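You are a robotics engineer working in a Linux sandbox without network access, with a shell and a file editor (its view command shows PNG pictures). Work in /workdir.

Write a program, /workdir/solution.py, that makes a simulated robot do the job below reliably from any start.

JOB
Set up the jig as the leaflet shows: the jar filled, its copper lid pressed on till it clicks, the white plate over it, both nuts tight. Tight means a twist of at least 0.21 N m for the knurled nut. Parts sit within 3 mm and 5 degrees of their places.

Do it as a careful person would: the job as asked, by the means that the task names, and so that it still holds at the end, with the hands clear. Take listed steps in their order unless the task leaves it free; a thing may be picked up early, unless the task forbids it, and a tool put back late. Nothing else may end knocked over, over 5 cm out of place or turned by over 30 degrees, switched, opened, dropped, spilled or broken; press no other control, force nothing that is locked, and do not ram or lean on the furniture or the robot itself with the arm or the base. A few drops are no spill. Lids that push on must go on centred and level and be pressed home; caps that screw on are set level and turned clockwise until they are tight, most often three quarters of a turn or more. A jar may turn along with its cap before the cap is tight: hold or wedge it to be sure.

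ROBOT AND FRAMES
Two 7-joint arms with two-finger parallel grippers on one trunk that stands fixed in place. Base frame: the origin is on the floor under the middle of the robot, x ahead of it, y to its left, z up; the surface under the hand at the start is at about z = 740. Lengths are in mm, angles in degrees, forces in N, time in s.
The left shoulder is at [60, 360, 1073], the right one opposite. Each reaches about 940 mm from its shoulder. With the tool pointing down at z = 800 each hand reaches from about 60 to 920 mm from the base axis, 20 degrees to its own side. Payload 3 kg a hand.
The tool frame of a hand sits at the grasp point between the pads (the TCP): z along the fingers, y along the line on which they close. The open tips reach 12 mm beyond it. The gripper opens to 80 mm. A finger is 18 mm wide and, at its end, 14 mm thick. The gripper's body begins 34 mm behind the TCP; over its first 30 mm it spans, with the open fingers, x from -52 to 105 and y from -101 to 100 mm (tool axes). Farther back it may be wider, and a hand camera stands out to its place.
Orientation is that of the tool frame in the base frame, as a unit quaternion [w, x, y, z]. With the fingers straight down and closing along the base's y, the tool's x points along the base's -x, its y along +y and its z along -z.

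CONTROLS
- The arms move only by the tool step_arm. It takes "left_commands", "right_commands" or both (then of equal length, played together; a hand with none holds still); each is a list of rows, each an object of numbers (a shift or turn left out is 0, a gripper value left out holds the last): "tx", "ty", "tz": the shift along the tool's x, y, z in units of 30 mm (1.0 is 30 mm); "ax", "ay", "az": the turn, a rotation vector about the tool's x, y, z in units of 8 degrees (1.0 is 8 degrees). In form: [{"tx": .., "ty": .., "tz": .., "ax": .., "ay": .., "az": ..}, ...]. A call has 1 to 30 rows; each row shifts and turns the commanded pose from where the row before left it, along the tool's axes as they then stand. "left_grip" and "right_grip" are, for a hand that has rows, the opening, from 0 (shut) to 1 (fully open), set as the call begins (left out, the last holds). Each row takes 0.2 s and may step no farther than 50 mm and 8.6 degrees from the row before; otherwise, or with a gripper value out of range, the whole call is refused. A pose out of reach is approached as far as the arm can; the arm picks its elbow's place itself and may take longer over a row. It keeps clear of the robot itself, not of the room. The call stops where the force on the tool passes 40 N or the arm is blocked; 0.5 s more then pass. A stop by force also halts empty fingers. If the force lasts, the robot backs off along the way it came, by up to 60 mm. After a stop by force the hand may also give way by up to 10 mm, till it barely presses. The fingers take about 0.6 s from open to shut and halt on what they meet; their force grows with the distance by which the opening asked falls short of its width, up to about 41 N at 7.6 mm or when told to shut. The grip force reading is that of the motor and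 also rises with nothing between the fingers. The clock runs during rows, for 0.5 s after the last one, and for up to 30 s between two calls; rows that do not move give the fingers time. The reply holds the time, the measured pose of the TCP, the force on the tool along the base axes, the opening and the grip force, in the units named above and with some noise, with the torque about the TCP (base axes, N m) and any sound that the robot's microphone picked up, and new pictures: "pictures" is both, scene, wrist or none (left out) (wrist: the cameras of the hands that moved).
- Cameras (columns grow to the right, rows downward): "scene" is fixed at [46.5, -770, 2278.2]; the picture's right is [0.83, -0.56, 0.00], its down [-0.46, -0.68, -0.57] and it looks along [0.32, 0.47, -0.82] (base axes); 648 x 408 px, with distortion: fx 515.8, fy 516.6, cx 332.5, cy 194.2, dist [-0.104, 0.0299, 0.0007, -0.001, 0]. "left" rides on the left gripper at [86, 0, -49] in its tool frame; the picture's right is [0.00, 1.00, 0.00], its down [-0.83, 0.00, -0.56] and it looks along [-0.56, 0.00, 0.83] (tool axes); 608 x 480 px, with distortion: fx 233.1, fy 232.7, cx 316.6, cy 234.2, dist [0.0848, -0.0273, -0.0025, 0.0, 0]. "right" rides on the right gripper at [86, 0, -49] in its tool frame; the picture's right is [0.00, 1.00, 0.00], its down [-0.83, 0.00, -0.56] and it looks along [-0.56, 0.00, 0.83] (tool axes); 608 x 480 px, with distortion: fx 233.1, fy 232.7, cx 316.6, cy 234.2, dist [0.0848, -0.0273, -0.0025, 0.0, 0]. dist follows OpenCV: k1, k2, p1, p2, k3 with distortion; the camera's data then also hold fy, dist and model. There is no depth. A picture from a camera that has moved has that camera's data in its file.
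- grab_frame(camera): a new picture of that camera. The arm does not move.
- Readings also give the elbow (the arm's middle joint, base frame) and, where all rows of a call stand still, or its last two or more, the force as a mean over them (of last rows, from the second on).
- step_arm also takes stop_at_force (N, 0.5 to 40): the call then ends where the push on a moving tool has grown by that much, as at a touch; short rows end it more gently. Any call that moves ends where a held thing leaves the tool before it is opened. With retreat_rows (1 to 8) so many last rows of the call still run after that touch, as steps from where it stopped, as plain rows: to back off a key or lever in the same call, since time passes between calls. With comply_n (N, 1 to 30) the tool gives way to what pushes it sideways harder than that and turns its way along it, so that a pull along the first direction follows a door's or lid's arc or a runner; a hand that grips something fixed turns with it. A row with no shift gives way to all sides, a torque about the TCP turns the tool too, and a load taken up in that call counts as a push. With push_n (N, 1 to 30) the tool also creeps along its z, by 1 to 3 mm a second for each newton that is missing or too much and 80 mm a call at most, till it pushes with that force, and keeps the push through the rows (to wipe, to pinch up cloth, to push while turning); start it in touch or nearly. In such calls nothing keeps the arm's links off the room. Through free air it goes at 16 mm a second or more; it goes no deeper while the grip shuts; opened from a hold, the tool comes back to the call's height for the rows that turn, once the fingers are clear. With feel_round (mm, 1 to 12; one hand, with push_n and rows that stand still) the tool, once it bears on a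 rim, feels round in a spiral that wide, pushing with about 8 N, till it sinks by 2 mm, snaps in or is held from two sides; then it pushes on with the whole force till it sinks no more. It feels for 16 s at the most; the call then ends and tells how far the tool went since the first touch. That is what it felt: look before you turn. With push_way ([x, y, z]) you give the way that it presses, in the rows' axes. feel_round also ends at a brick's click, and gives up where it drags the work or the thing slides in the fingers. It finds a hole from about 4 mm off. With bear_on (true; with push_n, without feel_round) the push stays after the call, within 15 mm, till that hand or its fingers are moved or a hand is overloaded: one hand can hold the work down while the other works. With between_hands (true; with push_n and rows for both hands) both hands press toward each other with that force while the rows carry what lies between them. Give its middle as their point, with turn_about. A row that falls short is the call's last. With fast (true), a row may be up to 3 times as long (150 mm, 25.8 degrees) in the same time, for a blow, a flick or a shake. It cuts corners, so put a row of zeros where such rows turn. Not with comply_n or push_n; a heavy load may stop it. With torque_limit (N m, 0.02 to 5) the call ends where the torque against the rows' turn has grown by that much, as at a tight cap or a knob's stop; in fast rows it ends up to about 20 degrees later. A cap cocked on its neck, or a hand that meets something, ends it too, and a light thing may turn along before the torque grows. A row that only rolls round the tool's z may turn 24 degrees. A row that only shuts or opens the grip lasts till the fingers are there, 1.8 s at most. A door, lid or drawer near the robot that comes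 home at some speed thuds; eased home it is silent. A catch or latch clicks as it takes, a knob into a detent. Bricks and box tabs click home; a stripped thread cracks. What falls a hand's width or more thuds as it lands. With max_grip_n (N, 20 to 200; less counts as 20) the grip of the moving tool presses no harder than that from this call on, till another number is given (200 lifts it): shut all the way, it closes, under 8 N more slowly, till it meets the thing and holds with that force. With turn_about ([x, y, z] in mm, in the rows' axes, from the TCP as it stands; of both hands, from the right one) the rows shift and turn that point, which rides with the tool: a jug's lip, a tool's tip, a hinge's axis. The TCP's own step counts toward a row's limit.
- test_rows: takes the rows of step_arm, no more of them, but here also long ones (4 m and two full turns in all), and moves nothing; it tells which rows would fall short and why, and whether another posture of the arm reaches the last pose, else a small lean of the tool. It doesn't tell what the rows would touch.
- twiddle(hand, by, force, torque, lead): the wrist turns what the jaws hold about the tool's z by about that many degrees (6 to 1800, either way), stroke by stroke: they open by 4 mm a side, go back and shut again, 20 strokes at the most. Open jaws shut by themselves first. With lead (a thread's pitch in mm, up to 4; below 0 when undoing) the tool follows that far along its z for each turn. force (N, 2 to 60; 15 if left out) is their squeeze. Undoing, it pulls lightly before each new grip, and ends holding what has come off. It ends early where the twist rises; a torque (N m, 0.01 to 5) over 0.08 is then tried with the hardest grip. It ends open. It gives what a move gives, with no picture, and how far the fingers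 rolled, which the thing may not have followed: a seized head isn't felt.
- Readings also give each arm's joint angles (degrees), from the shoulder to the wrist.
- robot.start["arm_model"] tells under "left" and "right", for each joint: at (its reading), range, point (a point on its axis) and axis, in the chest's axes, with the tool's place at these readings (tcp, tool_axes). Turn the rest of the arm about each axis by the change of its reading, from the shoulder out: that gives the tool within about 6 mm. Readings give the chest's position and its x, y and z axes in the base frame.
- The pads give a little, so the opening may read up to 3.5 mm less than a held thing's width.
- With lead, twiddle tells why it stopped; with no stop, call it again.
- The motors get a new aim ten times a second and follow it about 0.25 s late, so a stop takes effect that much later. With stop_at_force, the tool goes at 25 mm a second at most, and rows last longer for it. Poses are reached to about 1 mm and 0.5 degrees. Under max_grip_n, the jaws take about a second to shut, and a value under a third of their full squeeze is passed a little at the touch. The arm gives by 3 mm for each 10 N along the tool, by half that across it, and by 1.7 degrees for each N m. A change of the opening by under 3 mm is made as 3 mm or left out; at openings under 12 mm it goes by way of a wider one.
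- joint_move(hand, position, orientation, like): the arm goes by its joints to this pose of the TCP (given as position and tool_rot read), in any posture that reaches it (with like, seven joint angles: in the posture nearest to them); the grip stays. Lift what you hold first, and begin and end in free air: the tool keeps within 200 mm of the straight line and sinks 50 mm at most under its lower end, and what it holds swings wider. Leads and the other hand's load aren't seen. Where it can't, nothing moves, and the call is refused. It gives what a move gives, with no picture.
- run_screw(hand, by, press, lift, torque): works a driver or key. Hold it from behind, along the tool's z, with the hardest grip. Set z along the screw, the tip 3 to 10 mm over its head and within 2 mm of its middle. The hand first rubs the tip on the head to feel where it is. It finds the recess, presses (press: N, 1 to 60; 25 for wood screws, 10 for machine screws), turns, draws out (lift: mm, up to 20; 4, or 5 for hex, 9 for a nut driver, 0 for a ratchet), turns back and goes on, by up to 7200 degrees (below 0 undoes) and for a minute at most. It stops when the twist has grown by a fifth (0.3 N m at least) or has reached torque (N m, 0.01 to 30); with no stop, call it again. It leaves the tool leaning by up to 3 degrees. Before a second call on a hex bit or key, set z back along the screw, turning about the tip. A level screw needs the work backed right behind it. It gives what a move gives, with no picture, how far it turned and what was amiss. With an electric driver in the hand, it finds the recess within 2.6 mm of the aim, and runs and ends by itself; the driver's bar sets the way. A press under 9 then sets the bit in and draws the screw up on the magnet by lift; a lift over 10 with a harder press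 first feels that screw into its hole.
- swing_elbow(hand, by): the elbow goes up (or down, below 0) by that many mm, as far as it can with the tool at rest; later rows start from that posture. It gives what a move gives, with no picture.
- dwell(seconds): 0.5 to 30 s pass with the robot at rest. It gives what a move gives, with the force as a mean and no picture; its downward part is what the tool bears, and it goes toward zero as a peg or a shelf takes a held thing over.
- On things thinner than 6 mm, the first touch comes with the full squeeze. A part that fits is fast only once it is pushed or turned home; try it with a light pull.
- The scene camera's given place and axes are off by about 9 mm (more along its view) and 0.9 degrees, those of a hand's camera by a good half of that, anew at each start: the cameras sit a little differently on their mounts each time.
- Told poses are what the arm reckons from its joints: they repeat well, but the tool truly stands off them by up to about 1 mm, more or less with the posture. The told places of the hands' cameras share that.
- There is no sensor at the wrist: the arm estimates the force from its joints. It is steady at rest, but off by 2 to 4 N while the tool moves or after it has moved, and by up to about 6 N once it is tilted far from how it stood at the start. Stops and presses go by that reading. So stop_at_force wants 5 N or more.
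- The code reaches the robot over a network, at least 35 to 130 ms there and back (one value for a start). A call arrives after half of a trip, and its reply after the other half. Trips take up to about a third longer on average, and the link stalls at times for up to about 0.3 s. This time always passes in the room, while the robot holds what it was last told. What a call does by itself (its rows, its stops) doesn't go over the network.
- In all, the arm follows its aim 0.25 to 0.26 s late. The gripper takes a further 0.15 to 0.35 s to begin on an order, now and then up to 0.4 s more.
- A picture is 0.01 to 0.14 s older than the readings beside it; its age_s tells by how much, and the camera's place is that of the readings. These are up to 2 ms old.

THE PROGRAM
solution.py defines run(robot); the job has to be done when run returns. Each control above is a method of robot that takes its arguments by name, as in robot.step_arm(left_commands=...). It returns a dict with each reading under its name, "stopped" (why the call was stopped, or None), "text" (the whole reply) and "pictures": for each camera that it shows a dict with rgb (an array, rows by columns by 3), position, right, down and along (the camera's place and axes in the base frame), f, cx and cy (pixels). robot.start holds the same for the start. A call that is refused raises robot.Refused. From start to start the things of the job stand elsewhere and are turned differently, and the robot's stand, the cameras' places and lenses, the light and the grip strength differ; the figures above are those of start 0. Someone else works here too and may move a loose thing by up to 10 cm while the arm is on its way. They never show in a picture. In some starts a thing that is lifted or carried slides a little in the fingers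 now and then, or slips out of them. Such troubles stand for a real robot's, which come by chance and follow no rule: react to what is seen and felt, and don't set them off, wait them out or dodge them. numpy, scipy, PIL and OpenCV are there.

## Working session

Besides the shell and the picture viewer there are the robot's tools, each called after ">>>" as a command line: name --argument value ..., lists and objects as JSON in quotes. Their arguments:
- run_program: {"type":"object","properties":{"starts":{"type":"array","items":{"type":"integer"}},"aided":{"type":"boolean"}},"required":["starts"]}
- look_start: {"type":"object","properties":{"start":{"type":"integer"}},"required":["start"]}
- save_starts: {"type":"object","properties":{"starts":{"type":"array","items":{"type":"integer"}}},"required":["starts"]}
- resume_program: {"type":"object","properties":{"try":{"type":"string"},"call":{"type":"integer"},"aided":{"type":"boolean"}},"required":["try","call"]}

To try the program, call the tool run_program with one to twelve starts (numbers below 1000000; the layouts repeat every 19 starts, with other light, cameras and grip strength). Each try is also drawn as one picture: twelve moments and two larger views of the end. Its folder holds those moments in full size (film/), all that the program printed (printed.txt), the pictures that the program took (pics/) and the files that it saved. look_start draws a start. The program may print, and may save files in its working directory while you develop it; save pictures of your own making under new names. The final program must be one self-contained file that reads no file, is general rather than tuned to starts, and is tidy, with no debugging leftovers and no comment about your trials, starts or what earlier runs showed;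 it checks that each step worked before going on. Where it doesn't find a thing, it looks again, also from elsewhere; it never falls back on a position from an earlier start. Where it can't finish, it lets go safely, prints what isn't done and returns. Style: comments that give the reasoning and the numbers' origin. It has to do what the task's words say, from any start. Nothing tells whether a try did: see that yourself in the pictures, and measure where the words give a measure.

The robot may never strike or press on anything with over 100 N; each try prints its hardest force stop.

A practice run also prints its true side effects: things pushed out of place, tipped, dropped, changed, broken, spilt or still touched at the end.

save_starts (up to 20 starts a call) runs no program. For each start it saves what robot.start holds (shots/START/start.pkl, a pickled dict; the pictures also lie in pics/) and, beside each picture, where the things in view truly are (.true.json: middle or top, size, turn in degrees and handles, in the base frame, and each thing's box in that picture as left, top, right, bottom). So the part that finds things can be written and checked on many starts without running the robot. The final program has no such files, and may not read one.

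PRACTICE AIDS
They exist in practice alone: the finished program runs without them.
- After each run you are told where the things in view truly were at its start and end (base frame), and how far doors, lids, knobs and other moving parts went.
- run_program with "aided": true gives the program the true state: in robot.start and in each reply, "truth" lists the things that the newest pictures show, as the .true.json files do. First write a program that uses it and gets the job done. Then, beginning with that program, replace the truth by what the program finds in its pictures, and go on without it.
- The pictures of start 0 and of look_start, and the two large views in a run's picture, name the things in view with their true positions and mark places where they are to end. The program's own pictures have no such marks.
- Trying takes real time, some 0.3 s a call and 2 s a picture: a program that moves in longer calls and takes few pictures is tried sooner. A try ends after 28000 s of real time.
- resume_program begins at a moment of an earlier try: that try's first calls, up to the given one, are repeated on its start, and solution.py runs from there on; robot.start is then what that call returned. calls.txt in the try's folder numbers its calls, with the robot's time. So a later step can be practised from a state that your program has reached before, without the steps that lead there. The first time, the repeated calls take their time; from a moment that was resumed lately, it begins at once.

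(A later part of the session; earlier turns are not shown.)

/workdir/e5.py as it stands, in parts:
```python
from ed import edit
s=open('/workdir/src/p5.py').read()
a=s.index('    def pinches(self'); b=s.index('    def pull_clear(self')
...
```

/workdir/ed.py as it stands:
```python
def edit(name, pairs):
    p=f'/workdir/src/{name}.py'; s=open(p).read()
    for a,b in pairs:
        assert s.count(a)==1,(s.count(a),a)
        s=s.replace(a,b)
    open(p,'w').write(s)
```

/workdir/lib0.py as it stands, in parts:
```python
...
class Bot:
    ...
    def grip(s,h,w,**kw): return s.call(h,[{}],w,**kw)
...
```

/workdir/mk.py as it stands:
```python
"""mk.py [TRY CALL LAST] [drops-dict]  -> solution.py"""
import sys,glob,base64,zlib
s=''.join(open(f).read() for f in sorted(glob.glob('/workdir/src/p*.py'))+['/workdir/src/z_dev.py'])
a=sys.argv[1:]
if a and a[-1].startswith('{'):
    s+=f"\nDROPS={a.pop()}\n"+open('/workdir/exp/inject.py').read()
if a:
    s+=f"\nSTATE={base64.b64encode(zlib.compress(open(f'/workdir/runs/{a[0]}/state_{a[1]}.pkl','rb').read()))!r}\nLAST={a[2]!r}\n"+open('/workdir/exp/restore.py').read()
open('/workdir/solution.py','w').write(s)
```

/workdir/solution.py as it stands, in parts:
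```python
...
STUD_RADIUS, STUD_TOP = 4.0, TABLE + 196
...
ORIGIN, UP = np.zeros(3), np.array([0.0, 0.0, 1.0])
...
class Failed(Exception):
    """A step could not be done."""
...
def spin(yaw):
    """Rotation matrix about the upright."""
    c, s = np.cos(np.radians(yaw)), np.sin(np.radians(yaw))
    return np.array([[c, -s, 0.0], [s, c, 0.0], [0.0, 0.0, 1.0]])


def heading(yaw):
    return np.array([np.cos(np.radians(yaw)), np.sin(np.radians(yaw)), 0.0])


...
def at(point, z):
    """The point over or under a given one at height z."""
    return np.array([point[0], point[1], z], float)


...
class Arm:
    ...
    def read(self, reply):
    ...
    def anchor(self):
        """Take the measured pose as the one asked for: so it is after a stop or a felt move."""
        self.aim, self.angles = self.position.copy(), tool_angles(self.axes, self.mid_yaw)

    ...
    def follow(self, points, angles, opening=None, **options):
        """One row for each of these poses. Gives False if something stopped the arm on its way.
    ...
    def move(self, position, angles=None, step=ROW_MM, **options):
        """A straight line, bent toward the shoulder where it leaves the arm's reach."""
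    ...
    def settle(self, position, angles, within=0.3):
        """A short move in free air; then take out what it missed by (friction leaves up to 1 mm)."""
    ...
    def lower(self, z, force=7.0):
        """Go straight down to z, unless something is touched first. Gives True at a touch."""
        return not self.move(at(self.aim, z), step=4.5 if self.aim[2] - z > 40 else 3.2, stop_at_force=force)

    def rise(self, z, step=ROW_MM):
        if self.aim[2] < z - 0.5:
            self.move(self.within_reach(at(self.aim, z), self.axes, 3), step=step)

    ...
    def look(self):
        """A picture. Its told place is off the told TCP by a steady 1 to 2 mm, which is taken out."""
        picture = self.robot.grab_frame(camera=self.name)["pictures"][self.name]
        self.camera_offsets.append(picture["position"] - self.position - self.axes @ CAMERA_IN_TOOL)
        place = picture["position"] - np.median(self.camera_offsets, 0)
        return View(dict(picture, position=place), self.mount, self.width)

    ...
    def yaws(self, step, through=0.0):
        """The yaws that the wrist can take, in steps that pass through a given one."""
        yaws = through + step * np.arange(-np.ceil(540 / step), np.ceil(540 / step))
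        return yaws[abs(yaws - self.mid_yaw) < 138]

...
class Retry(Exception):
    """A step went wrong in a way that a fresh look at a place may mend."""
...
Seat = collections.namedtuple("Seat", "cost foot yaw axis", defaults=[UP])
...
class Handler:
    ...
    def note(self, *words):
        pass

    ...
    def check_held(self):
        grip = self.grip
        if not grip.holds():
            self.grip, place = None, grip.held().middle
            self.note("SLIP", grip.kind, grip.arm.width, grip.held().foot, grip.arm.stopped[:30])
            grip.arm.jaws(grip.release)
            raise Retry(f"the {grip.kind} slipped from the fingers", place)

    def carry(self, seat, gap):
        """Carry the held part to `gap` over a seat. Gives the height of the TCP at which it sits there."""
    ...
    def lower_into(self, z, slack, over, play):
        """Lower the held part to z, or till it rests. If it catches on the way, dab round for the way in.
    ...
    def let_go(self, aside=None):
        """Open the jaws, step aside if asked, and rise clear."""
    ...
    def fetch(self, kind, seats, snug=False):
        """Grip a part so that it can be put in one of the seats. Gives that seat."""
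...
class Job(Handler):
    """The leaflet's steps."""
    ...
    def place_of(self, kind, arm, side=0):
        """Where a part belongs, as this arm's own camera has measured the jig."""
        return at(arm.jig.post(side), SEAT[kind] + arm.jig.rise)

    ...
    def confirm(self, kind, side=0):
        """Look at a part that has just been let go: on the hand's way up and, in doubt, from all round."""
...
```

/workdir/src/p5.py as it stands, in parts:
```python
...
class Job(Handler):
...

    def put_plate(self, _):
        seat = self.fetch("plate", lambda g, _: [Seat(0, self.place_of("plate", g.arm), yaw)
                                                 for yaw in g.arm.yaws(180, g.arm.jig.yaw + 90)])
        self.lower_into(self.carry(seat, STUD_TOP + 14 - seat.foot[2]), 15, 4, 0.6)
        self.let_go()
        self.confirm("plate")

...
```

```bash
cd /workdir && cat src/p3.py
```

```text
# ---------------------------------------------------------------------------
# Finding the parts
# ---------------------------------------------------------------------------
COLOUR = {"ring": "blue", "jar": "copper", "lid": "copper", "bundle": "purple", "spacer": "dark",
          "washer": "dark", "nut": "brass", "plate": "white"}


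def skin(kind):
    """Points on a part in its own frame, for keeping clear of it."""
    radius, height = SIZE[kind]
    if kind == "plate":
        return np.vstack([block(ORIGIN, PLATE_HALF, z, 0) for z in (0, height)])
    if kind == "nut":
        collar = NUT_COLLAR[1]
        return np.vstack([tube(collar * UP, radius, height - collar), tube(ORIGIN, NUT_COLLAR[0], height)])
    radii = {"jar": (radius, radius - 2), "ring": (radius, radius - RING_WALL)}
    return np.vstack([tube(ORIGIN, r, height) for r in radii.get(kind, np.arange(radius, 0, -8))])


SKIN = {kind: skin(kind) for kind in SIZE}


class Part:
    """The middle of a part's foot and its axes: z is its own up, x the plate's long way or the jar's label."""

    def __init__(self, kind, foot, axes=np.eye(3)):
        self.kind, self.foot, self.axes = kind, np.array(foot, float), axes
        self.radius, self.height = SIZE[kind]
        self.axis, self.yaw = axes[:, 2], bearing(axes[:, 0])
        self.middle = self.foot + self.axis * self.height / 2
        self.tilt = float(np.degrees(np.arccos(np.clip(self.axis[2], -1, 1))))

    def __str__(self):
        return f"{self.kind} at ({self.middle[0]:.0f}, {self.middle[1]:.0f})"

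    @classmethod
    def about(cls, kind, middle, axes):
        return cls(kind, middle - axes[:, 2] * SIZE[kind][1] / 2, axes)

    def length_way(self):
        return self.axes[:, 0] if self.kind == "plate" else self.axis

    def reversed(self):
        return Part.about(self.kind, self.middle, self.axes * (1, -1, -1))

    def raised(self, z):
        """The part moved up, if need be, so that none of it is under this height."""
        return Part(self.kind, self.foot + max(z - self.surface()[:, 2].min(), 0) * UP, self.axes)

    def surface(self):
        return self.foot + SKIN[self.kind] @ self.axes.T

    def covers(self, points, margin=0.0):
        """Which points lie over or under the part."""
        flat = np.asarray(points, float)[..., :2]
        if self.kind != "plate" and self.tilt < 10:
            return np.linalg.norm(flat - self.middle[:2], axis=-1) < self.radius + margin
        return cKDTree(self.surface()[:, :2]).query(flat, distance_upper_bound=margin + 4)[0] < np.inf


def colour_map(view, name):
    """How much of a colour each pixel shows, about 0 for none and 1 for a part of that colour.

    Light and colour cast differ, so colours are taken relative to the grey table. Then the logs
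    of red/green and blue/green are: ring -0.5, 0.3; lid 0.47, -0.18; jar floor 0.31, -0.16;
    nut 0.17, -0.5; bundle 0.25, 0.5. The log of brightness is -0.9 for black parts and 0.34
    for the plate.
    """
    if name not in view.maps:
        rgb = view.picture["rgb"].astype(np.float32)
        flat, pixels = top_view(view, rgb, table_grid((530, 930), (-500, 560), 8.0), TABLE)
        table = flat[view.shows(pixels)]
        if len(table) < 100:
            table = rgb[:300:4, ::4].reshape(-1, 3)
        # Most of what is darker than the table's upper third is shadow or jig.
        low, high = np.percentile(table.sum(1), (50, 80))
        grey = np.median(table[(table.sum(1) >= low) & (table.sum(1) <= high)], 0)
        r, g, b = cv2.split(cv2.GaussianBlur(rgb, (0, 0), 0.7) / grey.astype(np.float32) + 0.08)
        u, v, bright = np.log(r / g), np.log(b / g), (r + g + b) / 3.24
        neutral = np.clip(2 - np.hypot(u, v) / 0.13, 0, 1)
        thin_and_bright = np.clip((bright - cv2.medianBlur(bright, 5)) / 0.05, 0, 1)
        image = {"blue": -u / 0.45,
                 "purple": np.minimum(u / 0.15, v / 0.35),
                 "copper": np.minimum.reduce([u / 0.28, (0.06 - v) / 0.15, (u + 0.6 * v) / 0.15]),
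                 "brass": np.minimum((-v - u) / 0.3, -v / 0.4),
                 "dark": (0.9 - bright) / 0.45 * neutral,
                 "white": (bright - 1) / 0.3 * neutral,
                 "solid": (0.9 - bright) / 0.45 + np.clip(v, 0, None),
                 "glint": cv2.GaussianBlur(cv2.dilate(thin_and_bright, None), (0, 0), 2),
                 "bright": bright}[name]
        # Clipped, so that shading within a part, or within its background, makes no edges.
        view.maps[name] = image if name == "bright" else np.clip(image, -0.1, 1.2)
    return view.maps[name]


def mean_top_view(views, name, grid, z):
    """The mean over the views: only what truly lies at height z comes out at full strength."""
    total, weight = np.zeros(grid.shape[:2], np.float32), np.full(grid.shape[:2], 1e-3, np.float32)
    for view in views:
        flat, pixels = top_view(view, np.clip(colour_map(view, name), 0, 1), grid, z)
        drop = view.place[2] - z
        steep = drop / np.sqrt(drop ** 2 + np.sum((grid - view.place[:2]) ** 2, -1))
        w = view.shows(pixels) * steep ** 2
        total += w * flat
        weight += w
    return total / weight * (weight > 0.15)


def band_mean(image, step, inner, outer, mask=None):
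    """The mean of an image between two radii round each of its cells."""
    r = np.linalg.norm(kernel_grid(outer, step), axis=-1)
    k = ((r >= inner) & (r <= outer)).astype(np.float32)
    mask = np.ones_like(image) if mask is None else mask.astype(np.float32)
    return cv2.filter2D(image * mask, -1, k) / np.maximum(cv2.filter2D(mask, -1, k), 0.3 * k.sum())


def peaks(score, grid, least, spacing, most=6):
    """The highest scores with their places, best first and at least `spacing` apart."""
    score, found = score.copy(), []
    while len(found) < most and score.max() > least:
        i = np.unravel_index(np.argmax(score), score.shape)
        found.append((float(score[i]), grid[i]))
        score[np.linalg.norm(grid - grid[i], axis=-1) < spacing] = -1
    return found


def silhouette(radius, low, high, eye):
    """The outline of a cylinder round the z axis: an arc of each end, and its two sides."""
    near = bearing(eye)
    spread = np.degrees(np.arccos(min(radius / max(np.hypot(*eye[:2]), 1e-3), 0.999)))
    arcs = {False: (near - spread, near + spread), True: (near + spread, near + 360 - spread)}
    n = int(np.clip(radius, 14, 40))
    sides = [line(radius * out + low * UP, radius * out + high * UP, out, int(np.clip((high - low) / 4, 2, 10)))
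             for out in (heading(near - spread), heading(near + spread))]
    return (circle(high * UP, radius, n, *arcs[bool(eye[2] > high)], upward=1),
            circle(low * UP, radius, n, *arcs[bool(eye[2] < low)], upward=-1), join(*sides))


def outline(kind, eye):
    """The edges that show a part, each with the colour that ends there. All is in the part's own frame."""
    (radius, height), colour, near = SIZE[kind], COLOUR[kind], bearing(eye)
    facing, hidden = (height, 0.0) if eye[2] > height / 2 else (0.0, height)    # its two ends
    if kind == "plate":
        edges = []
        for s in (1, -1):
            edges.append(circle(np.array([s * POST_Y, 0, facing]), HOLE_RADIUS, 24, outward=-1))
            for yaw, (a, b) in ((0, PLATE_HALF), (90, PLATE_HALF[::-1])):
                m, way = facing * UP + s * a * heading(yaw), (b - 6) * heading(yaw + 90)
                edges.append(line(m - way, m + way, s * heading(yaw), int(b / 4)))
        return [(join(*edges), "bright")]
    if kind == "jar":       # clear, but for its copper floor and the glint along its rim
        rim = circle(height * UP, radius + 0.3, 50), circle(height * UP, radius - 2.3, 50, outward=-1)
        return [(circle(JAR_FLOOR * UP, radius - 1.5, 40), colour), (join(*rim), "bright")]
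    if kind == "lid":       # its flange hides its wall
        return [(circle((height - 1) * UP, radius - 0.5, 70), colour)]
    if kind == "bundle":    # loose wrappers of radius 19.5 on both sides of a white band from 42 to 64 mm
        spread = np.degrees(np.arccos(min(radius / max(np.hypot(*eye[:2]), 1e-3), 0.999)))
        band = [circle(z * UP, radius, 22, near - spread, near + spread, 0, way) for z, way in ((42, -1), (64, 1))]
        return [(join(*(silhouette(19.5, z, z + 24, eye)[2] for z in (14, 72))), "solid"), (join(*band), "bright")]
    if kind == "nut":       # the knurled head hides most of the collar; its far end looks smaller, being in shade
        ends = [silhouette(radius - 0.4 - (z == hidden), NUT_COLLAR[1], height - 0.5, eye) for z in (height, 0.0)]
        edges = [(join(ends[0][0], ends[1][1], ends[facing == 0][2]), colour)]
        if abs(eye[2] - facing) > 0.3 * np.linalg.norm(eye):
            edges.append((circle(facing * UP, STUD_RADIUS + 0.2, 20, outward=-1), "bright"))
        return edges
    edges = silhouette(radius, 0, height, eye)
    if kind == "ring":
        edges += (circle(facing * UP, radius - RING_WALL, 30, near - 80, near + 80, outward=-1),
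                  circle(hidden * UP, radius - RING_WALL, 30, near + 100, near + 260, outward=-1))
    return [(join(*edges), colour)]


def fit_part(part, views, reach=5.0, z_doubt=0.7, tilt_doubt=0.01):
    """Lay a part's outline on the views. Gives the part as fitted and the share of its outline seen.

    reach is how far (mm) it may lie from where it is thought to be, z_doubt the doubt in its height.
    """
    def posed(x):
        return Part.about(part.kind, part.middle + x[:3], part.axes @ turn(x[3:6]))

    def placed(edge, guess):
        return guess.foot + edge[0] @ guess.axes.T, edge[1] @ guess.axes.T, edge[2] @ guess.axes.T

    # x: the shift, the turn about the part's own axes, and the blur that moves all edges out or in alike
    x = np.zeros(7)
    least_step = 0.02 if part.kind == "jar" else 0.045      # per pixel: over the grain; glass shows faintly
    doubts = np.array([30, 30, z_doubt / 2, tilt_doubt / 2, tilt_doubt / 2, 20 if part.kind == "plate" else 0.01, 0.3])
    for mm in (reach, reach / 2, 1.0, 1.0):
        guess, matches, seen = posed(x), [], 0
        for view in views:
            pixels = np.clip(mm * view.focal[0] / np.linalg.norm(view.place - guess.middle), 1.5, 14)
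            for edge, colour in outline(part.kind, (view.place - guess.foot) @ guess.axes):
                found = find_edge(view, colour_map(view, colour), placed(edge, guess), -1, pixels)
                clear = view.shows(found[0])
                matches.append((view, edge, found, clear & (found[2] > least_step)))
                seen += clear.sum()

        def errors(x):
            guess = posed(x)
            return np.concatenate([(misfit(v, placed(edge, guess), f) - x[6])[ok] for v, edge, f, ok in matches])

        def residuals(x):
            e, scale = errors(x), max(mm / 3, 0.6)
            return np.r_[np.sign(e) * scale * np.sqrt(np.log1p((e / scale) ** 2)), x / doubts]

        x = least_squares(residuals, x, max_nfev=6).x
    return posed(x), np.sum(np.abs(errors(x)) < 1.2) / max(seen, 20)


class Leaflet:
    """The leaflet's board, found as the plane of printed features behind the jig."""

    def __init__(self, views, jig):
        sift, matcher = cv2.SIFT_create(contrastThreshold=0.02), cv2.BFMatcher()
        features, points = [], []
        for view in views:
            grey = np.clip(150 * colour_map(view, "bright"), 0, 255).astype(np.uint8)
            keys, looks = sift.detectAndCompute(grey, None)
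            if len(keys) > 1:
                features.append((view.place, view.rays([k.pt for k in keys]), looks))
        for (p, rays_p, looks_p), (q, rays_q, looks_q) in itertools.combinations(features, 2):
            for best, second in matcher.knnMatch(looks_p, looks_q, k=2):
                a, b = rays_p[best.queryIdx], rays_q[best.trainIdx]
                if best.distance < 0.75 * second.distance and a @ b < 0.985:    # 10 degrees of parallax
                    s, t = np.linalg.lstsq(np.c_[a, -b], q - p, rcond=None)[0]
                    if s > 0 and np.linalg.norm(p + s * a - q - t * b) < 4:
                        points.append(p + s * a)
        points = np.array(points).reshape(-1, 3)
        points = points[(points[:, 2] > TABLE + 10) & (points[:, 0] > jig.centre[0]) & (points[:, 0] < 1300)]
        self.points, inliers = np.zeros((0, 3)), []
        rng = np.random.default_rng(0)
        for _ in range(300 * (len(points) >= 30)):
            a, b, c = points[rng.choice(len(points), 3, replace=False)]
            normal = unit(np.cross(b - a, c - a))
            near = points[abs((points - a) @ normal) < 5]
            if np.hypot(*normal[:2]) > 0.6 and len(near) > len(inliers):
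                inliers = near
        if len(inliers) < 30:
            return
        middle = inliers.mean(0)
        normal = np.linalg.svd(inliers - middle, full_matrices=False)[2][2]
        level = unit(np.cross(UP, normal))
        rise = np.cross(normal, level)
        # The outermost print lies up to 30 mm inside the board's edges.
        s0, s1 = np.percentile((inliers - middle) @ level, (1, 99)) + (-35, 35)
        foot = middle - rise * (middle[2] - TABLE) / rise[2]
        self.points = np.array([foot + s * level + t * rise for s in np.arange(s0, s1 + 5, 8)
                                for t in np.arange(0, LEAFLET_LENGTH, 8)])

    def covers(self, points):
        if not len(self.points):
            return np.zeros(points.shape[:-1], bool)
        return cKDTree(self.points[:, :2]).query(points[..., :2], distance_upper_bound=8)[0] < 8


def spot_parts(views, kind, area, free, ground=None):
    """Likely places of one kind of part, best first, with scores of 0 to 1.

    It stands on the table, or, with ground(points), lies anyhow on whatever is there.
    """
    step = 2.0
    grid = table_grid(*area, step)
    free, name, (radius, height) = free(grid), COLOUR[kind], SIZE[kind]
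    floor = ground(grid) if ground else np.full(grid.shape[:2], TABLE)

    def level(height):
        return mean_top_view(views, name, grid, floor + height)

    if kind == "plate":
        flat, k, best = level(REST_HEIGHT + height), kernel_grid(140, step), []
        for yaw in range(0, 180, 3):
            beyond = np.max(abs(k @ spin(yaw)[:2, :2]) - PLATE_HALF, -1)
            inner, outer = beyond < 0, (beyond > 3) & (beyond < 14)
            score = cv2.filter2D(flat, -1, (inner / inner.sum() - outer / outer.sum()).astype(np.float32))
            best += [(s, Part(kind, at(p, TABLE + REST_HEIGHT), spin(yaw)))
                     for s, p in peaks(score * free, grid, 0.2, 100, 1)]
        return sorted(best, key=lambda b: -b[0])[:1]
    if kind == "ring":
        flat = level(12)
        score = band_mean(flat, step, radius - 10, radius - 1) - band_mean(flat, step, 0, radius - 22)
    elif kind == "bundle":      # standing, it is purple above and below its white band
        score = np.sqrt(np.prod([np.maximum(band_mean(level(h), step, 0, radius - 3), 0) for h in (22, 88)], 0))
        if ground:
            score = np.maximum(score, 2 * band_mean(level(radius) ** 2, step, 0, 45))
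    else:
        flat = level({"jar": JAR_FLOOR, "spacer": 12}.get(kind, height / 2))
        score = (band_mean(flat * (free | (ground is None)), step, 0, radius - 1)
                 - band_mean(flat, step, radius + 8, radius + 16, free))
    return [(s, Part(kind, at(p, ground(p[None])[0] if ground else TABLE)))
            for s, p in peaks(score * free, grid, 0.15, 1.7 * radius)]


def views_of(point, views, most=5):
    """The nearest of the views that show a point."""
    shown = [v for v in views if v.inside(v.project(point), 10) and not v.hidden(v.project(point))]
    return sorted(shown, key=lambda v: np.linalg.norm(v.place - point))[:most]


# Least colour score, and least share of the outline seen, for a find to count. True parts
# reach about 1.5 times these; shadows, bolts and print stay under them.
ENOUGH = {"ring": (0.5, 0.45), "jar": (0.3, 0.35), "lid": (0.5, 0.4), "bundle": (0.35, 0.4),
          "plate": (0.45, 0.45), "nut": (0.5, 0.5), "spacer": (0.45, 0.55), "washer": (0.45, 0.65)}
ALIKE = (("ring",), ("lid", "jar"), ("plate",), ("bundle",), ("nut",), ("spacer", "washer"))


def find_parts(views, taken, wanted):
    """The parts that stand on the table. taken(grid) masks what is known; wanted counts each kind."""
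    found = []

    def free(grid):
        return ~np.any([taken(grid)] + [p.covers(grid, 1) for p in found], 0)

    for kinds in ALIKE:
        fits = []
        for kind in kinds:      # kinds of one colour compete for a place by their outlines
            for score, guess in spot_parts(views, kind, (WORK_X, WORK_Y), free):
                near = views_of(guess.foot, views)
                if score > ENOUGH[kind][0] and len(near) >= 2:
                    part, share = fit_part(guess, near, 7)
                    if share > ENOUGH[kind][1] and free(part.middle[None])[0]:
                        fits.append((share + score / 4, part))
        claimed = []
        for _, part in sorted(fits, key=lambda f: -f[0]):
            if not any(p.covers(part.middle, 5) for p in claimed):
                claimed.append(part)
                if sum(p.kind == part.kind for p in found) < wanted[part.kind]:
                    found.append(part)
    return found


def marks(kind):
    """Points, in a part's own frame, just inside the edges of what shows its colour."""
    radius, height = SIZE[kind]
    if kind == "plate":
        return np.array([(x, y, z) for x in np.linspace(-117, 117, 14) for y in (-26, 26) for z in (2, 8)])
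    circles = {"ring": [(r, z) for r in (radius - 2, radius - RING_WALL + 2) for z in (2, height - 2)],
               "jar": [(radius - 5, JAR_FLOOR), (radius - 20, JAR_FLOOR)],
               "lid": [(radius - 3, height - 1.5), (radius - 8, 2)],
               "bundle": [(15, z) for z in (12, 38, 72, 98)],
               "nut": [(radius - 1.2, NUT_COLLAR[1] + 1.2), (radius - 1.2, height - 1.2), (NUT_COLLAR[0] - 1, 1)]}
    circles = circles.get(kind, [(radius - 1.2, 1.2), (radius - 1.2, height - 1.2)])
    return np.vstack([circle(z * UP, r, 16)[0] for r, z in circles])


def colour_at(part, view):
    """How much of its colour shows at a part's place; None if the view does not hold it all."""
    pixels = view.project(part.foot + marks(part.kind) @ part.axes.T)
    if not np.all(view.shows(pixels)):
        return None
    colour = "solid" if COLOUR[part.kind] == "dark" else COLOUR[part.kind]
    return np.mean(np.clip(sample(colour_map(view, colour), pixels), 0, 1))


def with_label(jar, views):
    """The empty jar with its x axis toward its label, found by the purple stripe from 85 to 97 mm over its foot."""
    angles = np.arange(0, 360, 1.0)
    total, weight = np.zeros(len(angles)), np.full(len(angles), 1e-3)
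    for view, z in itertools.product(views, (87, 95)):
        points, _, out = (e @ jar.axes.T for e in circle(z * UP, jar.radius, len(angles), -0.5, 359.5))
        pixels = view.project(jar.foot + points)
        facing = np.abs(np.sum(unit(view.place - jar.foot - points) * out, 1)) * view.shows(pixels)
        total += facing * np.clip(sample(colour_map(view, "purple"), pixels), 0, 1)
        weight += facing
    purple = np.minimum(total / weight, 0.5) - 0.25
    fit = gaussian_filter1d([np.sum(purple[abs(wrap(angles - a)) <= LABEL_ARC / 2]) for a in angles], 3, mode="wrap")
    return Part("jar", jar.foot, jar.axes @ spin(angles[np.argmax(fit)]))


def label_skew(jar, view):
    """How far the label of the filled jar is off its x axis, or None if it does not show.

    The bundles are purple too, so this goes by the two edges of the label's white part, seen from the front.
    """
    angles = np.arange(-70, 70.1, 0.5)
    arc = np.array([jar.radius * heading(jar.yaw + a) for a in angles])
    wall = jar.foot + arc + np.arange(40, 80, 2)[:, None, None] * UP
    slope = gaussian_filter1d(sample(colour_map(view, "bright"), view.project(wall)).mean(0), 2, order=1)
    edges = slope[:-int(2 * LABEL_ARC)] - slope[int(2 * LABEL_ARC):]
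    return angles[np.argmax(edges)] + LABEL_ARC / 2 if edges.max() > 0.025 else None


def bundles_in(jar, views):
    """The bundles that stand in a jar. They hide each other, so look for tops that are purple from all sides."""
    step, floor = 1.0, jar.foot[2] + JAR_FLOOR
    grid = table_grid(*[(c - 55, c + 55) for c in jar.foot[:2]], step)
    flats = [top_view(v, np.clip(colour_map(v, "purple"), 0, 1), grid, floor + 95)[0] for v in views]
    tops = np.min([band_mean(flat, step, 0, 20) for flat in flats], 0)
    spots = peaks(tops * jar.covers(grid, -18), grid, 0.35, BUNDLE_WIDTH - 6, 3)    # a top scores about 0.6
    return [fit_part(Part("bundle", at(spot, floor)), views, 4, 0.3)[0] for _, spot in spots]


def bore_on_base(kind, views, jig):
    """A black part that stands on the black base shows only by its bore, blacker still. Gives a score and the part."""
    step, contrasts = 0.7, []
    grid = table_grid(*[(c - 150, c + 150) for c in jig.centre[:2]], step)
    for view in views:
        flat, pixels = top_view(view, np.log(colour_map(view, "bright")), grid, BASE_TOP + SIZE[kind][1])
        face, bore = band_mean(flat, step, 6, 9), band_mean(flat, step, 0, 4)
        on_black = cv2.dilate(flat, np.ones((21, 21))) < np.log(0.6)
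        contrasts.append((face - bore) * on_black * view.shows(pixels))
    # The jar and the posts hide it from some sides, so the two best views decide.
    score = np.sqrt(np.sort(np.maximum(contrasts, 0), 0)[-2:].prod(0))
    score *= jig.over_base(grid) & (np.linalg.norm(grid - jig.centre[:2], axis=-1) > SIZE["ring"][0] + 8)
    return max(((s, Part(kind, at(p, BASE_TOP))) for s, p in peaks(score, grid, 0, 1, 1)), default=(0, None))


def stripes(middles, axes, views):
    """How well bundles at these poses show their stripes: purple up to 13 mm, from 22 to 42 and from 76 to 100."""
    z, total = np.arange(1.5, 110, 3), 0
    purple = np.searchsorted((13, 22, 42, 76, 100), z) % 2 == 0
    weights = np.where(purple, 1 / purple.sum(), -1 / (~purple).sum())
    for view in views:
        side = unit(np.cross(axes, view.place - middles))
        for angle in (-0.6, 0, 0.6):        # three lines along the side that faces the camera
            out = 18 * (np.cos(angle) * np.cross(side, axes) + np.sin(angle) * side)
            pixels = view.project((middles + out)[:, None] + (z[:, None] - 55) * axes[:, None])
            total = total + np.clip(sample(colour_map(view, "purple"), pixels), 0, 1) * view.inside(pixels) @ weights
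    return total / (3 * len(views))


# The tilts at which each part can rest on a flat top. A nut also rests on the edges of its head and collar.
RESTS = {"ring": (0,), "jar": (0, 90), "bundle": (0, 90), "lid": (0, 180), "spacer": (0, 90),
         "plate": (0,), "washer": (0, 90), "nut": (0, 43, 90, 180)}


def under_middle(kind, tilt):
    """How far a part's lowest point lies under its middle."""
    return -((SKIN[kind] - SIZE[kind][1] / 2 * UP) @ turn([0, tilt, 0])[2]).min()


def at_rest(part, ground):
    """The part laid flat on the ground(points), if it was measured to be nearly so."""
    tilt = min(RESTS[part.kind], key=lambda t: abs(t - part.tilt))
    rested = Part.about(part.kind, at(part.middle, ground(part.middle[None])[0] + under_middle(part.kind, tilt)),
                        turn(unit(np.cross(UP, part.axis)) * (tilt - part.tilt)) @ part.axes)
    doubt = 8 if part.kind == "bundle" else 4       # a bundle's wrapper is loose
    return rested if np.abs(rested.surface() - part.surface())[:, 2].max() < doubt else part


def any_pose(guess, views, ground):
    """Fit a part that may have fallen. Gives a score, the part, and the shares of its colour and outline that show.

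    Random guesses climb toward the pose that has most of its marks on the part's colour: one swarm
    for each way of resting on the ground(points), and a free one for a part that leans on something.
    """
    kind, rng, n = guess.kind, np.random.default_rng(0), 240 if guess.kind == "jar" else 60
    points, size = marks(kind) - guess.height / 2 * UP, np.hypot(guess.radius, guess.height / 2)
    lever = guess.height / 2 - JAR_FLOOR if kind == "jar" else 0    # the jar is swung about its copper floor

    def unpack(x):      # x: the place, the way of the tilt, the tilt, and the plate's yaw
        axes = Rotation.from_euler("ZYZ", np.c_[x[:, 3:5], x[:, 5] - x[:, 3]], degrees=True).as_matrix()
        return x[:, :3] + lever * axes[:, :, 2], axes

    def colour(x):
        middles, axes = unpack(x)

        def showing(name, points):
            placed, total, count = middles[:, None] + points @ axes.transpose(0, 2, 1), 0, 1e-3
            for view in views:
                pixels = view.project(placed)
                seen = view.shows(pixels)
                total = total + np.sum(np.clip(sample(colour_map(view, name), pixels), 0, 1) * seen, 1)
                count = count + seen.sum(1)
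            return total / np.maximum(count, 1.5 * len(points))

        shown = showing(COLOUR[kind], points)
        if kind == "bundle":    # they tell which end is which, unless it stands
            shown += 0.5 * stripes(middles, axes[:, :, 2], views) * (abs(axes[:, 2, 2]) < 0.7)
        if kind == "jar":       # the floor tells its place but hardly its tilt: that takes the glint of the rim
            shown += (0.6 * showing("glint", circle(guess.height / 2 * UP, guess.radius - 1, 30)[0])
                      - 0.6 * showing("copper", circle(-lever * UP, guess.radius + 4, 16)[0]))
        sunk = np.maximum(TABLE - (middles[:, 2, None] + axes[:, 2] @ points.T).min(1), 0)
        strayed = np.maximum(np.linalg.norm(middles - guess.middle, axis=1) - (2 * size + 10 if size < 100 else 60), 0)
        return shown - 0.05 * sunk - 0.02 * strayed

    fits = []
    for tilt in (*RESTS[kind], None):
        free = tilt is None
        x = np.c_[guess.middle - lever * UP + rng.normal(0, size / 3, (n, 3)), rng.uniform(0, (360, 180, 360), (n, 3))]
        if free and guess.radius > 50:      # wide parts only lean a little
            x[:, 4] = rng.choice(RESTS[kind] if kind == "lid" else [0], n) + rng.normal(0, 12, n)
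        if not free:
            x[:, 4], depth = tilt, under_middle(kind, tilt) - lever * np.cos(np.radians(tilt))
        x[:, 5] *= kind == "plate"
        score = np.full(n, -np.inf)
        steps = np.array([size / 3, size / 3, free * size / 3, 40, free * 20, 40 * (kind == "plate")])
        for scale in np.geomspace(1, 0.02, 90 if free else 40):
            tries = x + scale * steps * rng.normal(size=x.shape) * (rng.random(x.shape) < 0.6)
            if not free:
                tries[:, 2] = ground(tries) + depth
            new = colour(tries)
            x[new > score], score = tries[new > score], np.maximum(new, score)
            order = np.argsort(score)
            x[order[:3]], score[order[:3]] = x[order[-3:]], score[order[-3:]]
        middles, axes = unpack(x[[np.argmax(score)]])
        # A longer reach would take one stripe of a lying bundle for the next.
        reach = 7 if size > 50 and abs(axes[0, 2, 2]) > 0.9 else 3
        part = Part.about(kind, middles[0], axes[0])
        # A wide part with one end up on something nearly fits as lying flat: from there, let it loose too.
        for loose in sorted({free, free or guess.radius > 50}):
            part, share = fit_part(part, views, reach, *((6, 12) if loose else (1, 3 if tilt % 180 else 0.01)))
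            # A wrong way of resting can match the outline too, but only by floating or sinking.
            afloat = 2 if loose else max(abs(part.middle[2] - middles[0, 2]) - 1, 0)
            if part.tilt > (135 if kind == "bundle" else 100) and kind in REVERSIBLE + ("bundle",):
                part = part.reversed()
            fits.append((share + score.max() - 0.06 * afloat, part, score.max(), share))
    score, part, shown, share = max(fits, key=lambda f: f[0])
    return score, at_rest(part, ground), shown, share
```

```bash
cd /workdir && cat ed.py && python - <<'EOF'
from ed import edit
edit('p5',[
("""        self.lower_into(self.carry(seat, STUD_TOP + 14 - seat.foot[2]), 15, 4, 0.6)
        self.let_go()
        self.confirm("plate")
""","""        arm, z = self.working, self.carry(seat, STUD_TOP + 14 - seat.foot[2])
        self.lower_into(z + STUD_TOP - 3 - seat.foot[2], 1, 1.5, 0.6)
        # If only one hole has found its stud, the plate tips in the fingers with no force to tell of it,
        # and jams at 7 degrees. A wiggle swings the other hole over its stud before that.
        wiggle = np.outer(np.repeat((1, -1, 2, -2, 0), 2), heading(seat.yaw + 90)) - np.linspace(0 * UP, 2 * UP, 10)
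        arm.follow(arm.aim + wiggle, [arm.angles] * 10)
        self.note("wiggled", arm.position, arm.force)
        self.lower_into(z, 15, 4, 0.6)
        self.let_go()
        self.confirm("plate")
"""),
("""        while arm.lower(z - over) and arm.position[2] > z + slack:
            self.check_held()
""","""        arm.lower(z - over)
        while arm.position[2] > z + slack:
            self.check_held()
"""),
("""                raise Retry(f"the {self.grip.kind} did not go in", arm.position)
        self.check_held()
""","""                raise Retry(f"the {self.grip.kind} did not go in", arm.position)
            arm.lower(z - over)
        self.check_held()
"""),
("""Rubbing it round would twist it in the fingers. A touch more than `slack` over z counts as catching;""",
 """Rubbing it round would twist it in the fingers. Ending more than `slack` over z counts as catching;"""),
])
EOF
cat > exp/thread2.py <<'EOF'

def _put_plate(self, _):
    seat = self.fetch("plate", lambda g, _: [Seat(0, self.place_of("plate", g.arm), yaw) for yaw in g.arm.yaws(180, g.arm.jig.yaw + 90)])
    arm = self.working
    z = self.carry(seat, STUD_TOP + 14 - seat.foot[2])
    entry = z + STUD_TOP - seat.foot[2]
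    home, ang = arm.aim.copy(), arm.angles.copy()
    across = heading(ang[0] + 90); along = heading(ang[0])
    def rep(tag):
        arm.look()
        T = [t for t in self.robot.truth if t["name"].split()[-1] == "plate"]
        self.note(tag, (arm.position - at(home, entry)).round(1), "F", arm.force, [(t["centre"], t["tilt"], t["yaw"]) for t in T])
    home = home + np.array([-1.5, 0.3, 0])
    for c, y in ((1.2, 0.7), (-1.2, 0.7), (1.5, -0.9), (-1.5, -0.9), (2, 0), (0, 1.2), (2, 1.2)):
        self.note("CASE", c, y)
        p = home + c * across
        an = ang + (y, 0, 0)
        arm.move(p + 3 * UP, an); arm.settle(p, an, 0.3)
        try:
            self.lower_into(entry - 3, 1, 1.5, 0.6)
        except Retry as e:
            self.note(e)
        rep("entered")
        wiggle = np.outer(np.repeat((1, -1, 2, -2, 0), 2), heading(seat.yaw + 90)) - np.linspace(0 * UP, 2 * UP, 10)
        arm.follow(arm.aim + wiggle, [arm.angles] * 10)
        rep("wiggled")
        t = arm.lower(entry - 9.5); rep(f"deeper {t}")
        arm.rise(entry + 18, step=4); arm.anchor()
        self.check_held()
        arm.move(home + 12 * across + 4 * UP, ang); t = arm.lower(entry - 5)
        arm.rise(entry + 14, step=4); arm.move(home, ang)
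    raise Failed("end")
Job.put_plate = _put_plate
EOF
python mk.py 051_start41 424 "the plate" && cat exp/thread2.py >> solution.py
```

```text
def edit(name, pairs):
    p=f'/workdir/src/{name}.py'; s=open(p).read()
    for a,b in pairs:
        assert s.count(a)==1,(s.count(a),a)
        s=s.replace(a,b)
    open(p,'w').write(s)
```

>>> resume_program --try "051_start41" --call 424 --aided true

```text
start 41: the program ran to its end; ended at 895 s after 161 calls; force stops 0; side effects: none; picture: runs/054_start41/film.png
truly, at the start (base frame, mm): nest ring middle [834.0, -143.0, 749.0], turned -84.0 degrees; sample jar middle [791.0, 254.0, 811.0], turned -91.0 degrees; white hold-down plate middle [618.0, -278.0, 759.0], turned -84.0 degrees; sample bundle middle [631.0, 451.0, 795.0], turned -116.0 degrees; sample bundle middle [716.0, 381.0, 795.0], turned -76.0 degrees; sample bundle middle [811.0, 361.0, 795.0], turned -78.0 degrees; black spacer middle [617.0, -85.0, 752.0], turned -61.0 degrees; thick washer middle [729.0, -200.0, 744.0], turned -94.0 degrees; black spacer middle [569.0, -84.0, 752.0], turned -72.0 degrees; thick washer middle [732.0, -369.0, 744.0], turned -75.0 degrees; copper sample lid middle [608.0, 241.0, 747.0], turned -106.0 degrees; knurled nut middle [770.0, -252.0, 748.0], turned -73.0 degrees; knurled nut middle [786.0, -341.0, 748.0], turned -123.0 degrees; plate rest middle [618.0, -278.0, 747.0], turned -84.0 degrees
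truly, at the end (base frame, mm): nest ring middle [740.0, 49.0, 761.0], turned -83.0 degrees; sample jar middle [741.0, 49.0, 827.0], turned -91.0 degrees; white hold-down plate middle [652.0, -535.0, 745.0], turned -90.0 degrees; sample bundle middle [717.0, 60.0, 815.0], turned -119.0 degrees; sample bundle middle [743.0, 21.0, 815.0], turned -78.0 degrees; sample bundle middle [763.0, 66.0, 815.0], turned -102.0 degrees; black spacer middle [740.0, -45.0, 890.0], turned -60.0 degrees; thick washer middle [729.0, -200.0, 744.0], turned -94.0 degrees; black spacer middle [739.0, 145.0, 890.0], turned -73.0 degrees; thick washer middle [732.0, -369.0, 744.0], turned -75.0 degrees; copper sample lid middle [741.0, 49.0, 894.0], turned -108.0 degrees; knurled nut middle [770.0, -252.0, 748.0], turned -73.0 degrees; knurled nut middle [786.0, -341.0, 748.0], turned -123.0 degrees; plate rest middle [618.0, -278.0, 747.0], turned -84.0 degrees
147 Stopped: end.
```

```bash
cd /workdir && cut -c1-170 runs/054_start41/log.txt | tail -n +8
```

```text
17 INHAND plate [741.6  48.6 956.1] seen [-0.2 -0.1 -4.5] 0.5 0.42 true off [ 1.4  0.6 -4.1] tilt 0
19 CASE 1.2 0.7
22 touch [739.1  49.1 947.5] -0.4 [ 1.3 -1.   1.5]
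23 entered [-1.1 -0.7 -3.4] F [ 1.3 -1.   1.5] [([738.0, 50.0, 934.0], 4, -89.0)]
25 wiggled [-0.6 -1.  -4.9] F [ 1.9 -3.4  2.9] [([739.0, 50.0, 932.0], 5, -89.0)]
27 deeper False [-0.6 -0.8 -5.9] F [ 1.  -4.3  6. ] [([739.0, 50.0, 931.0], 6, -89.0)]
32 CASE -1.2 0.7
38 caught [740.8  50.1 952.9] 5.0
39 dabbed 0 [0. 0. 0.] [740.6  50.3 948.9]
40 touch [740.5  50.3 946.8] -1.1 [ 0.8 -1.2 -2.1]
41 entered [ 0.3  0.5 -4.1] F [ 0.8 -1.2 -2.1] [([740.0, 51.0, 934.0], 0, -89.0)]
43 wiggled [ 0.8  0.4 -5.8] F [ 1.   0.8 -2. ] [([740.0, 51.0, 932.0], 0, -90.0)]
45 deeper False [ 0.6  0.3 -8.4] F [ 1.2 -0.1 -1.9] [([740.0, 51.0, 929.0], 0, -90.0)]
50 CASE 1.5 -0.9
53 touch [738.8  50.2 948. ] 0.1 [ 0.7 -0.3  0.8]
54 entered [-1.4  0.4 -2.9] F [ 0.7 -0.3  0.8] [([738.0, 51.0, 935.0], 4, -91.0)]
56 wiggled [-0.4 -0.4 -6.2] F [ 6.   0.  -4.5] [([739.0, 50.0, 932.0], 4, -90.0)]
58 deeper False [-0.4 -0.5 -8.3] F [ 5.6 -0.2 -2.4] [([739.0, 50.0, 930.0], 4, -90.0)]
63 CASE -1.5 -0.9
66 caught [741.7  49.5 953.2] 5.3
67 dabbed 0 [0. 0. 0.] [742.1  49.5 949.7]
68 touch [741.9  49.4 948.3] 0.4 [ 1.9 -1.4  2. ]
69 entered [ 1.7 -0.4 -2.6] F [ 1.9 -1.4  2. ] [([741.0, 50.0, 935.0], 3, -91.0)]
71 wiggled [ 0.7 -0.2 -6.6] F [-2.7 -2.6  0. ] [([740.0, 50.0, 931.0], 4, -91.0)]
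73 deeper False [ 0.8 -0.3 -8.5] F [-3.  -3.7  2.3] [([740.0, 50.0, 930.0], 3, -90.0)]
78 CASE 2 0
83 caught [738.3  50.3 953.2] 5.3
87 dabbed 3 [-0.8 -1.3  0. ] [739.5  48.9 950.1]
88 touch [739.8  48.8 946.5] -1.4 [ 4.6 -1.6 -0.2]
89 entered [-0.4 -1.  -4.4] F [ 4.6 -1.6 -0.2] [([739.0, 50.0, 934.0], 1, -90.0)]
91 wiggled [-0.7  0.3 -5.8] F [ 4.2 -1.7 -1. ] [([739.0, 51.0, 932.0], 1, -90.0)]
93 deeper False [-0.4  0.3 -8.6] F [ 4.9 -3.1 -0.1] [([739.0, 51.0, 930.0], 1, -90.0)]
98 CASE 0 1.2
101 caught [740.6  49.8 953.2] 5.3
104 dabbed 2 [1.5 0.  0. ] [740.4  50.3 949.4]
105 touch [740.3  50.3 946.8] -1.1 [ 3.4 -0.2 -1.6]
106 entered [ 0.1  0.5 -4.1] F [ 3.4 -0.2 -1.6] [([740.0, 51.0, 934.0], 0, -90.0)]
108 wiggled [ 0.2  0.5 -6.1] F [ 2.8 -0.7 -2.4] [([740.0, 51.0, 932.0], 0, -90.0)]
110 deeper False [ 0.3  0.5 -8.9] F [ 2.9 -0.5 -1.4] [([740.0, 51.0, 930.0], 0, -90.0)]
115 CASE 2 1.2
119 caught [738.8  50.4 952.9] 5.0
126 dabbed 6 [0.8 1.3 0. ] [737.9  49.9 949.8]
127 caught [738.   49.8 949.1] 1.2
136 dabbed 15 [-3.8 -1.3  0. ] [739.1  48.5 946.4]
137 touch [739.   48.5 946.2] -1.7 [ 0.8  2.4 -2.1]
138 entered [-1.2 -1.3 -4.7] F [ 0.8  2.4 -2.1] [([738.0, 49.0, 934.0], 4, -88.0)]
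140 wiggled [-0.6 -1.4 -5. ] F [-2.  -0.3  1.5] [([739.0, 49.0, 933.0], 4, -89.0)]
142 deeper False [-0.8 -1.8 -8.2] F [-0.4  1.3  0.6] [([739.0, 49.0, 930.0], 6, -89.0)]
147 PRINT Stopped: end.
148 way 65 top 221 high rows 23
152 INHAND plate [ 650.4 -536.2  755.8] seen [ 0.8  0.1 -1.6] 0.4 0.52 true off [ 1.2  0.4 -1.8] tilt 1
158 released 68.3
```

```bash
cd /workdir && python - <<'EOF'
from ed import edit
s=open('src/p5.py').read()
a=s.index("        arm, z = self.working, self.carry(seat, STUD_TOP + 14 - seat.foot[2])\n")
b=s.index("        self.let_go()\n        self.confirm(\"plate\")")
s=s[:a]+'''        depth = STUD_TOP - seat.foot[2]
        top = self.thread_plate(self.carry(seat, depth + 14) + depth)
        self.lower_into(top - depth, 15, 4, 0.6)
'''+s[b:]
s=s.replace('''    def put_plate(self, _):
''','''    def thread_plate(self, top):
        """Start both holes on their studs. `top` is the TCP's height as the plate meets them; gives it as felt."""
        arm = self.working
        over, angles = arm.aim.copy(), arm.angles.copy()
        # Resting on both studs, beside its holes, levels the plate and tells how far it has slid in the fingers.
        arm.move(over + 12 * heading(angles[0] + 90), step=6)
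        arm.lower(top - 7)
        top = arm.position[2] + 0.6
        self.note("felt top", round(top - over[2] + 14, 1))
        arm.rise(top + 6, step=6)
        arm.settle(at(over, top + 6), angles)
        self.lower_into(top - 2.5, 0.8, 1, 0.6)
        # If only one hole has found its stud, the plate tips in the fingers with no force to tell of it,
        # and jams at 7 degrees. A growing wiggle swings the other hole over its stud before that.
        t = np.linspace(0, 1, 25)
        wiggle = np.c_[0.7 * np.cos(6 * np.pi * t), (1 + 2 * t) * np.sin(6 * np.pi * t), -2.5 * t] @ spin(angles[0]).T
        arm.follow(arm.aim + wiggle, [arm.angles] * len(t))
        self.note("wiggled", arm.position, arm.force)
        return top

    def put_plate(self, _):
''')
open('src/p5.py','w').write(s)
EOF
cat > exp/thread2.py <<'EOF'

def _put_plate(self, _):
    seat = self.fetch("plate", lambda g, _: [Seat(0, self.place_of("plate", g.arm), yaw) for yaw in g.arm.yaws(180, g.arm.jig.yaw + 90)])
    arm = self.working
    z = self.carry(seat, STUD_TOP + 14 - seat.foot[2])
    entry = z + STUD_TOP - seat.foot[2]
    home, ang = arm.aim.copy(), arm.angles.copy()
    across = heading(ang[0] + 90); along = heading(ang[0])
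    def rep(tag):
        arm.look()
        T = [t for t in self.robot.truth if t["name"].split()[-1] == "plate"]
        self.note(tag, (arm.position - at(home, entry)).round(1), "F", arm.force, [(t["centre"], t["tilt"], t["yaw"]) for t in T])
    home = home + np.array([-1.5, 0.3, 0])
    for c, y in ((1.2, 0.7), (-1.2, 0.7), (1.5, -0.9), (-1.5, -0.9), (0.8, 0.5), (0.8, -0.5), (2, 1.2)):
        self.note("CASE", c, y)
        p = home + c * across
        an = ang + (y, 0, 0)
        arm.move(p + 3 * UP, an); arm.move(p, an)
        try:
            top = self.thread_plate(entry)
        except Retry as e:
            self.note(e)
        rep("threaded")
        t = arm.lower(top - 11); rep(f"deeper {t}")
        arm.rise(entry + 22, step=4); arm.anchor()
        self.check_held()
    raise Failed("end")
Job.put_plate = _put_plate
EOF
python mk.py 051_start41 424 "the plate" && cat exp/thread2.py >> solution.py
```

```text
(no output)
```

>>> resume_program --try "051_start41" --call 424 --aided true

```text
start 41: the program ran to its end; ended at 962 s after 185 calls; force stops 0; side effects: none; picture: runs/055_start41/film.png
truly, at the start (base frame, mm): nest ring middle [834.0, -143.0, 749.0], turned -84.0 degrees; sample jar middle [791.0, 254.0, 811.0], turned -91.0 degrees; white hold-down plate middle [618.0, -278.0, 759.0], turned -84.0 degrees; sample bundle middle [631.0, 451.0, 795.0], turned -116.0 degrees; sample bundle middle [716.0, 381.0, 795.0], turned -76.0 degrees; sample bundle middle [811.0, 361.0, 795.0], turned -78.0 degrees; black spacer middle [617.0, -85.0, 752.0], turned -61.0 degrees; thick washer middle [729.0, -200.0, 744.0], turned -94.0 degrees; black spacer middle [569.0, -84.0, 752.0], turned -72.0 degrees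; thick washer middle [732.0, -369.0, 744.0], turned -75.0 degrees; copper sample lid middle [608.0, 241.0, 747.0], turned -106.0 degrees; knurled nut middle [770.0, -252.0, 748.0], turned -73.0 degrees; knurled nut middle [786.0, -341.0, 748.0], turned -123.0 degrees; plate rest middle [618.0, -278.0, 747.0], turned -84.0 degrees
truly, at the end (base frame, mm): nest ring middle [740.0, 49.0, 761.0], turned -83.0 degrees; sample jar middle [741.0, 49.0, 827.0], turned -91.0 degrees; white hold-down plate middle [651.0, -535.0, 745.0], turned -89.0 degrees; sample bundle middle [717.0, 60.0, 815.0], turned -119.0 degrees; sample bundle middle [743.0, 21.0, 815.0], turned -78.0 degrees; sample bundle middle [763.0, 66.0, 815.0], turned -102.0 degrees; black spacer middle [740.0, -45.0, 890.0], turned -60.0 degrees; thick washer middle [729.0, -200.0, 744.0], turned -94.0 degrees; black spacer middle [739.0, 145.0, 890.0], turned -73.0 degrees; thick washer middle [732.0, -369.0, 744.0], turned -75.0 degrees; copper sample lid middle [741.0, 49.0, 894.0], turned -108.0 degrees; knurled nut middle [770.0, -252.0, 748.0], turned -73.0 degrees; knurled nut middle [786.0, -341.0, 748.0], turned -123.0 degrees; plate rest middle [619.0, -278.0, 747.0], turned -84.0 degrees
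173 Stopped: end.
```

```bash
cd /workdir && cut -c1-170 runs/055_start41/log.txt | tail -n +8 | grep -v " touch "
```

```text
17 INHAND plate [742.8  49.  955.4] seen [-0.   0.1 -0.3] 0.3 0.44 true off [ 1.   0.8 -0.4] tilt 0
21 CASE 1.2 0.7
25 felt top 0.1
31 caught [739.2  50.3 948.6] 0.9
37 dabbed 5 [ 0.8 -1.3  0. ] [739.9  50.5 944.7]
39 wiggled [740.2  50.5 944.6] [ 4.4 -1.8 -1.9]
40 threaded [ 0.   0.3 -5.5] F [ 4.4 -1.8 -1.9] [([740.0, 51.0, 936.0], 1, -90.0)]
42 deeper False [-0.2  0.4 -9.8] F [ 3.4 -2.7 -0.2] [([739.0, 51.0, 931.0], 1, -90.0)]
43 CASE -1.2 0.7
47 felt top 0.2
51 wiggled [741.3  50.5 943.9] [-0.7 -2.5 -3.9]
52 threaded [ 1.1  0.3 -6.2] F [-0.7 -2.5 -3.9] [([741.0, 51.0, 935.0], 0, -90.0)]
54 deeper False [  0.9   0.4 -10.3] F [-1.4 -3.8 -3.2] [([740.0, 51.0, 931.0], 0, -90.0)]
55 CASE 1.5 -0.9
59 felt top -0.0
65 wiggled [739.8  50.5 943.2] [ 6.2 -1.6 -0.9]
66 threaded [-0.4  0.3 -6.9] F [ 6.2 -1.6 -0.9] [([739.0, 51.0, 934.0], 2, -90.0)]
68 deeper False [ -0.4   0.3 -11.7] F [ 5.7 -2.2 -0.8] [([739.0, 51.0, 929.0], 2, -90.0)]
69 CASE -1.5 -0.9
73 felt top -0.1
79 caught [742.2  50.6 950. ] 2.5
84 dabbed 4 [-0.8  1.3  0. ] [740.9  50.  945.6]
86 wiggled [741.   50.7 944. ] [ 2.1 -1.4 -3.2]
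87 threaded [ 0.8  0.5 -6.1] F [ 2.1 -1.4 -3.2] [([740.0, 51.0, 935.0], 0, -90.0)]
89 deeper False [  0.7   0.4 -11.1] F [ 0.6 -0.6 -2.1] [([740.0, 51.0, 930.0], 0, -90.0)]
90 CASE 0.8 0.5
94 felt top 0.2
99 wiggled [739.9  50.7 945.1] [ 0.7 -3.1 -1.8]
100 threaded [-0.3  0.5 -5. ] F [ 0.7 -3.1 -1.8] [([739.0, 51.0, 936.0], 0, -90.0)]
102 deeper False [ -0.3   0.3 -10.1] F [ 1.6 -2.5 -0.9] [([739.0, 51.0, 931.0], 0, -90.0)]
103 CASE 0.8 -0.5
107 felt top -0.1
111 caught [739.   49.8 948.5] 1.0
113 dabbed 1 [-1.5  0.   0. ] [739.7  48.9 944.1]
115 wiggled [739.6  50.2 944.7] [ 3.5  0.1 -2. ]
116 threaded [-0.6 -0.  -5.4] F [ 3.5  0.1 -2. ] [([739.0, 50.0, 936.0], 1, -90.0)]
118 deeper False [ -0.6  -0.4 -10.2] F [ 5.2  0.5 -1.2] [([739.0, 50.0, 931.0], 1, -90.0)]
119 CASE 2 1.2
123 felt top -0.0
129 caught [738.3  51.  949.1] 1.5
169 the plate did not go in
170 threaded [-0.4  0.2  2.8] F [-3.1 -2.6 10.2] [([739.0, 51.0, 940.0], 0, -89.0)]
172 deeper True [-0.4 -0.3  1.9] F [ 0.2 -0.8 -2.2] [([739.0, 50.0, 939.0], 4, -89.0)]
173 PRINT Stopped: end.
174 way 66 top 225 high rows 25
178 INHAND plate [ 650.5 -535.3  755.9] seen [-0.3  0.   2.1] 0.2 0.38 true off [ 1.3  0.5 -3.9] tilt 3
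182 released 68.3
```

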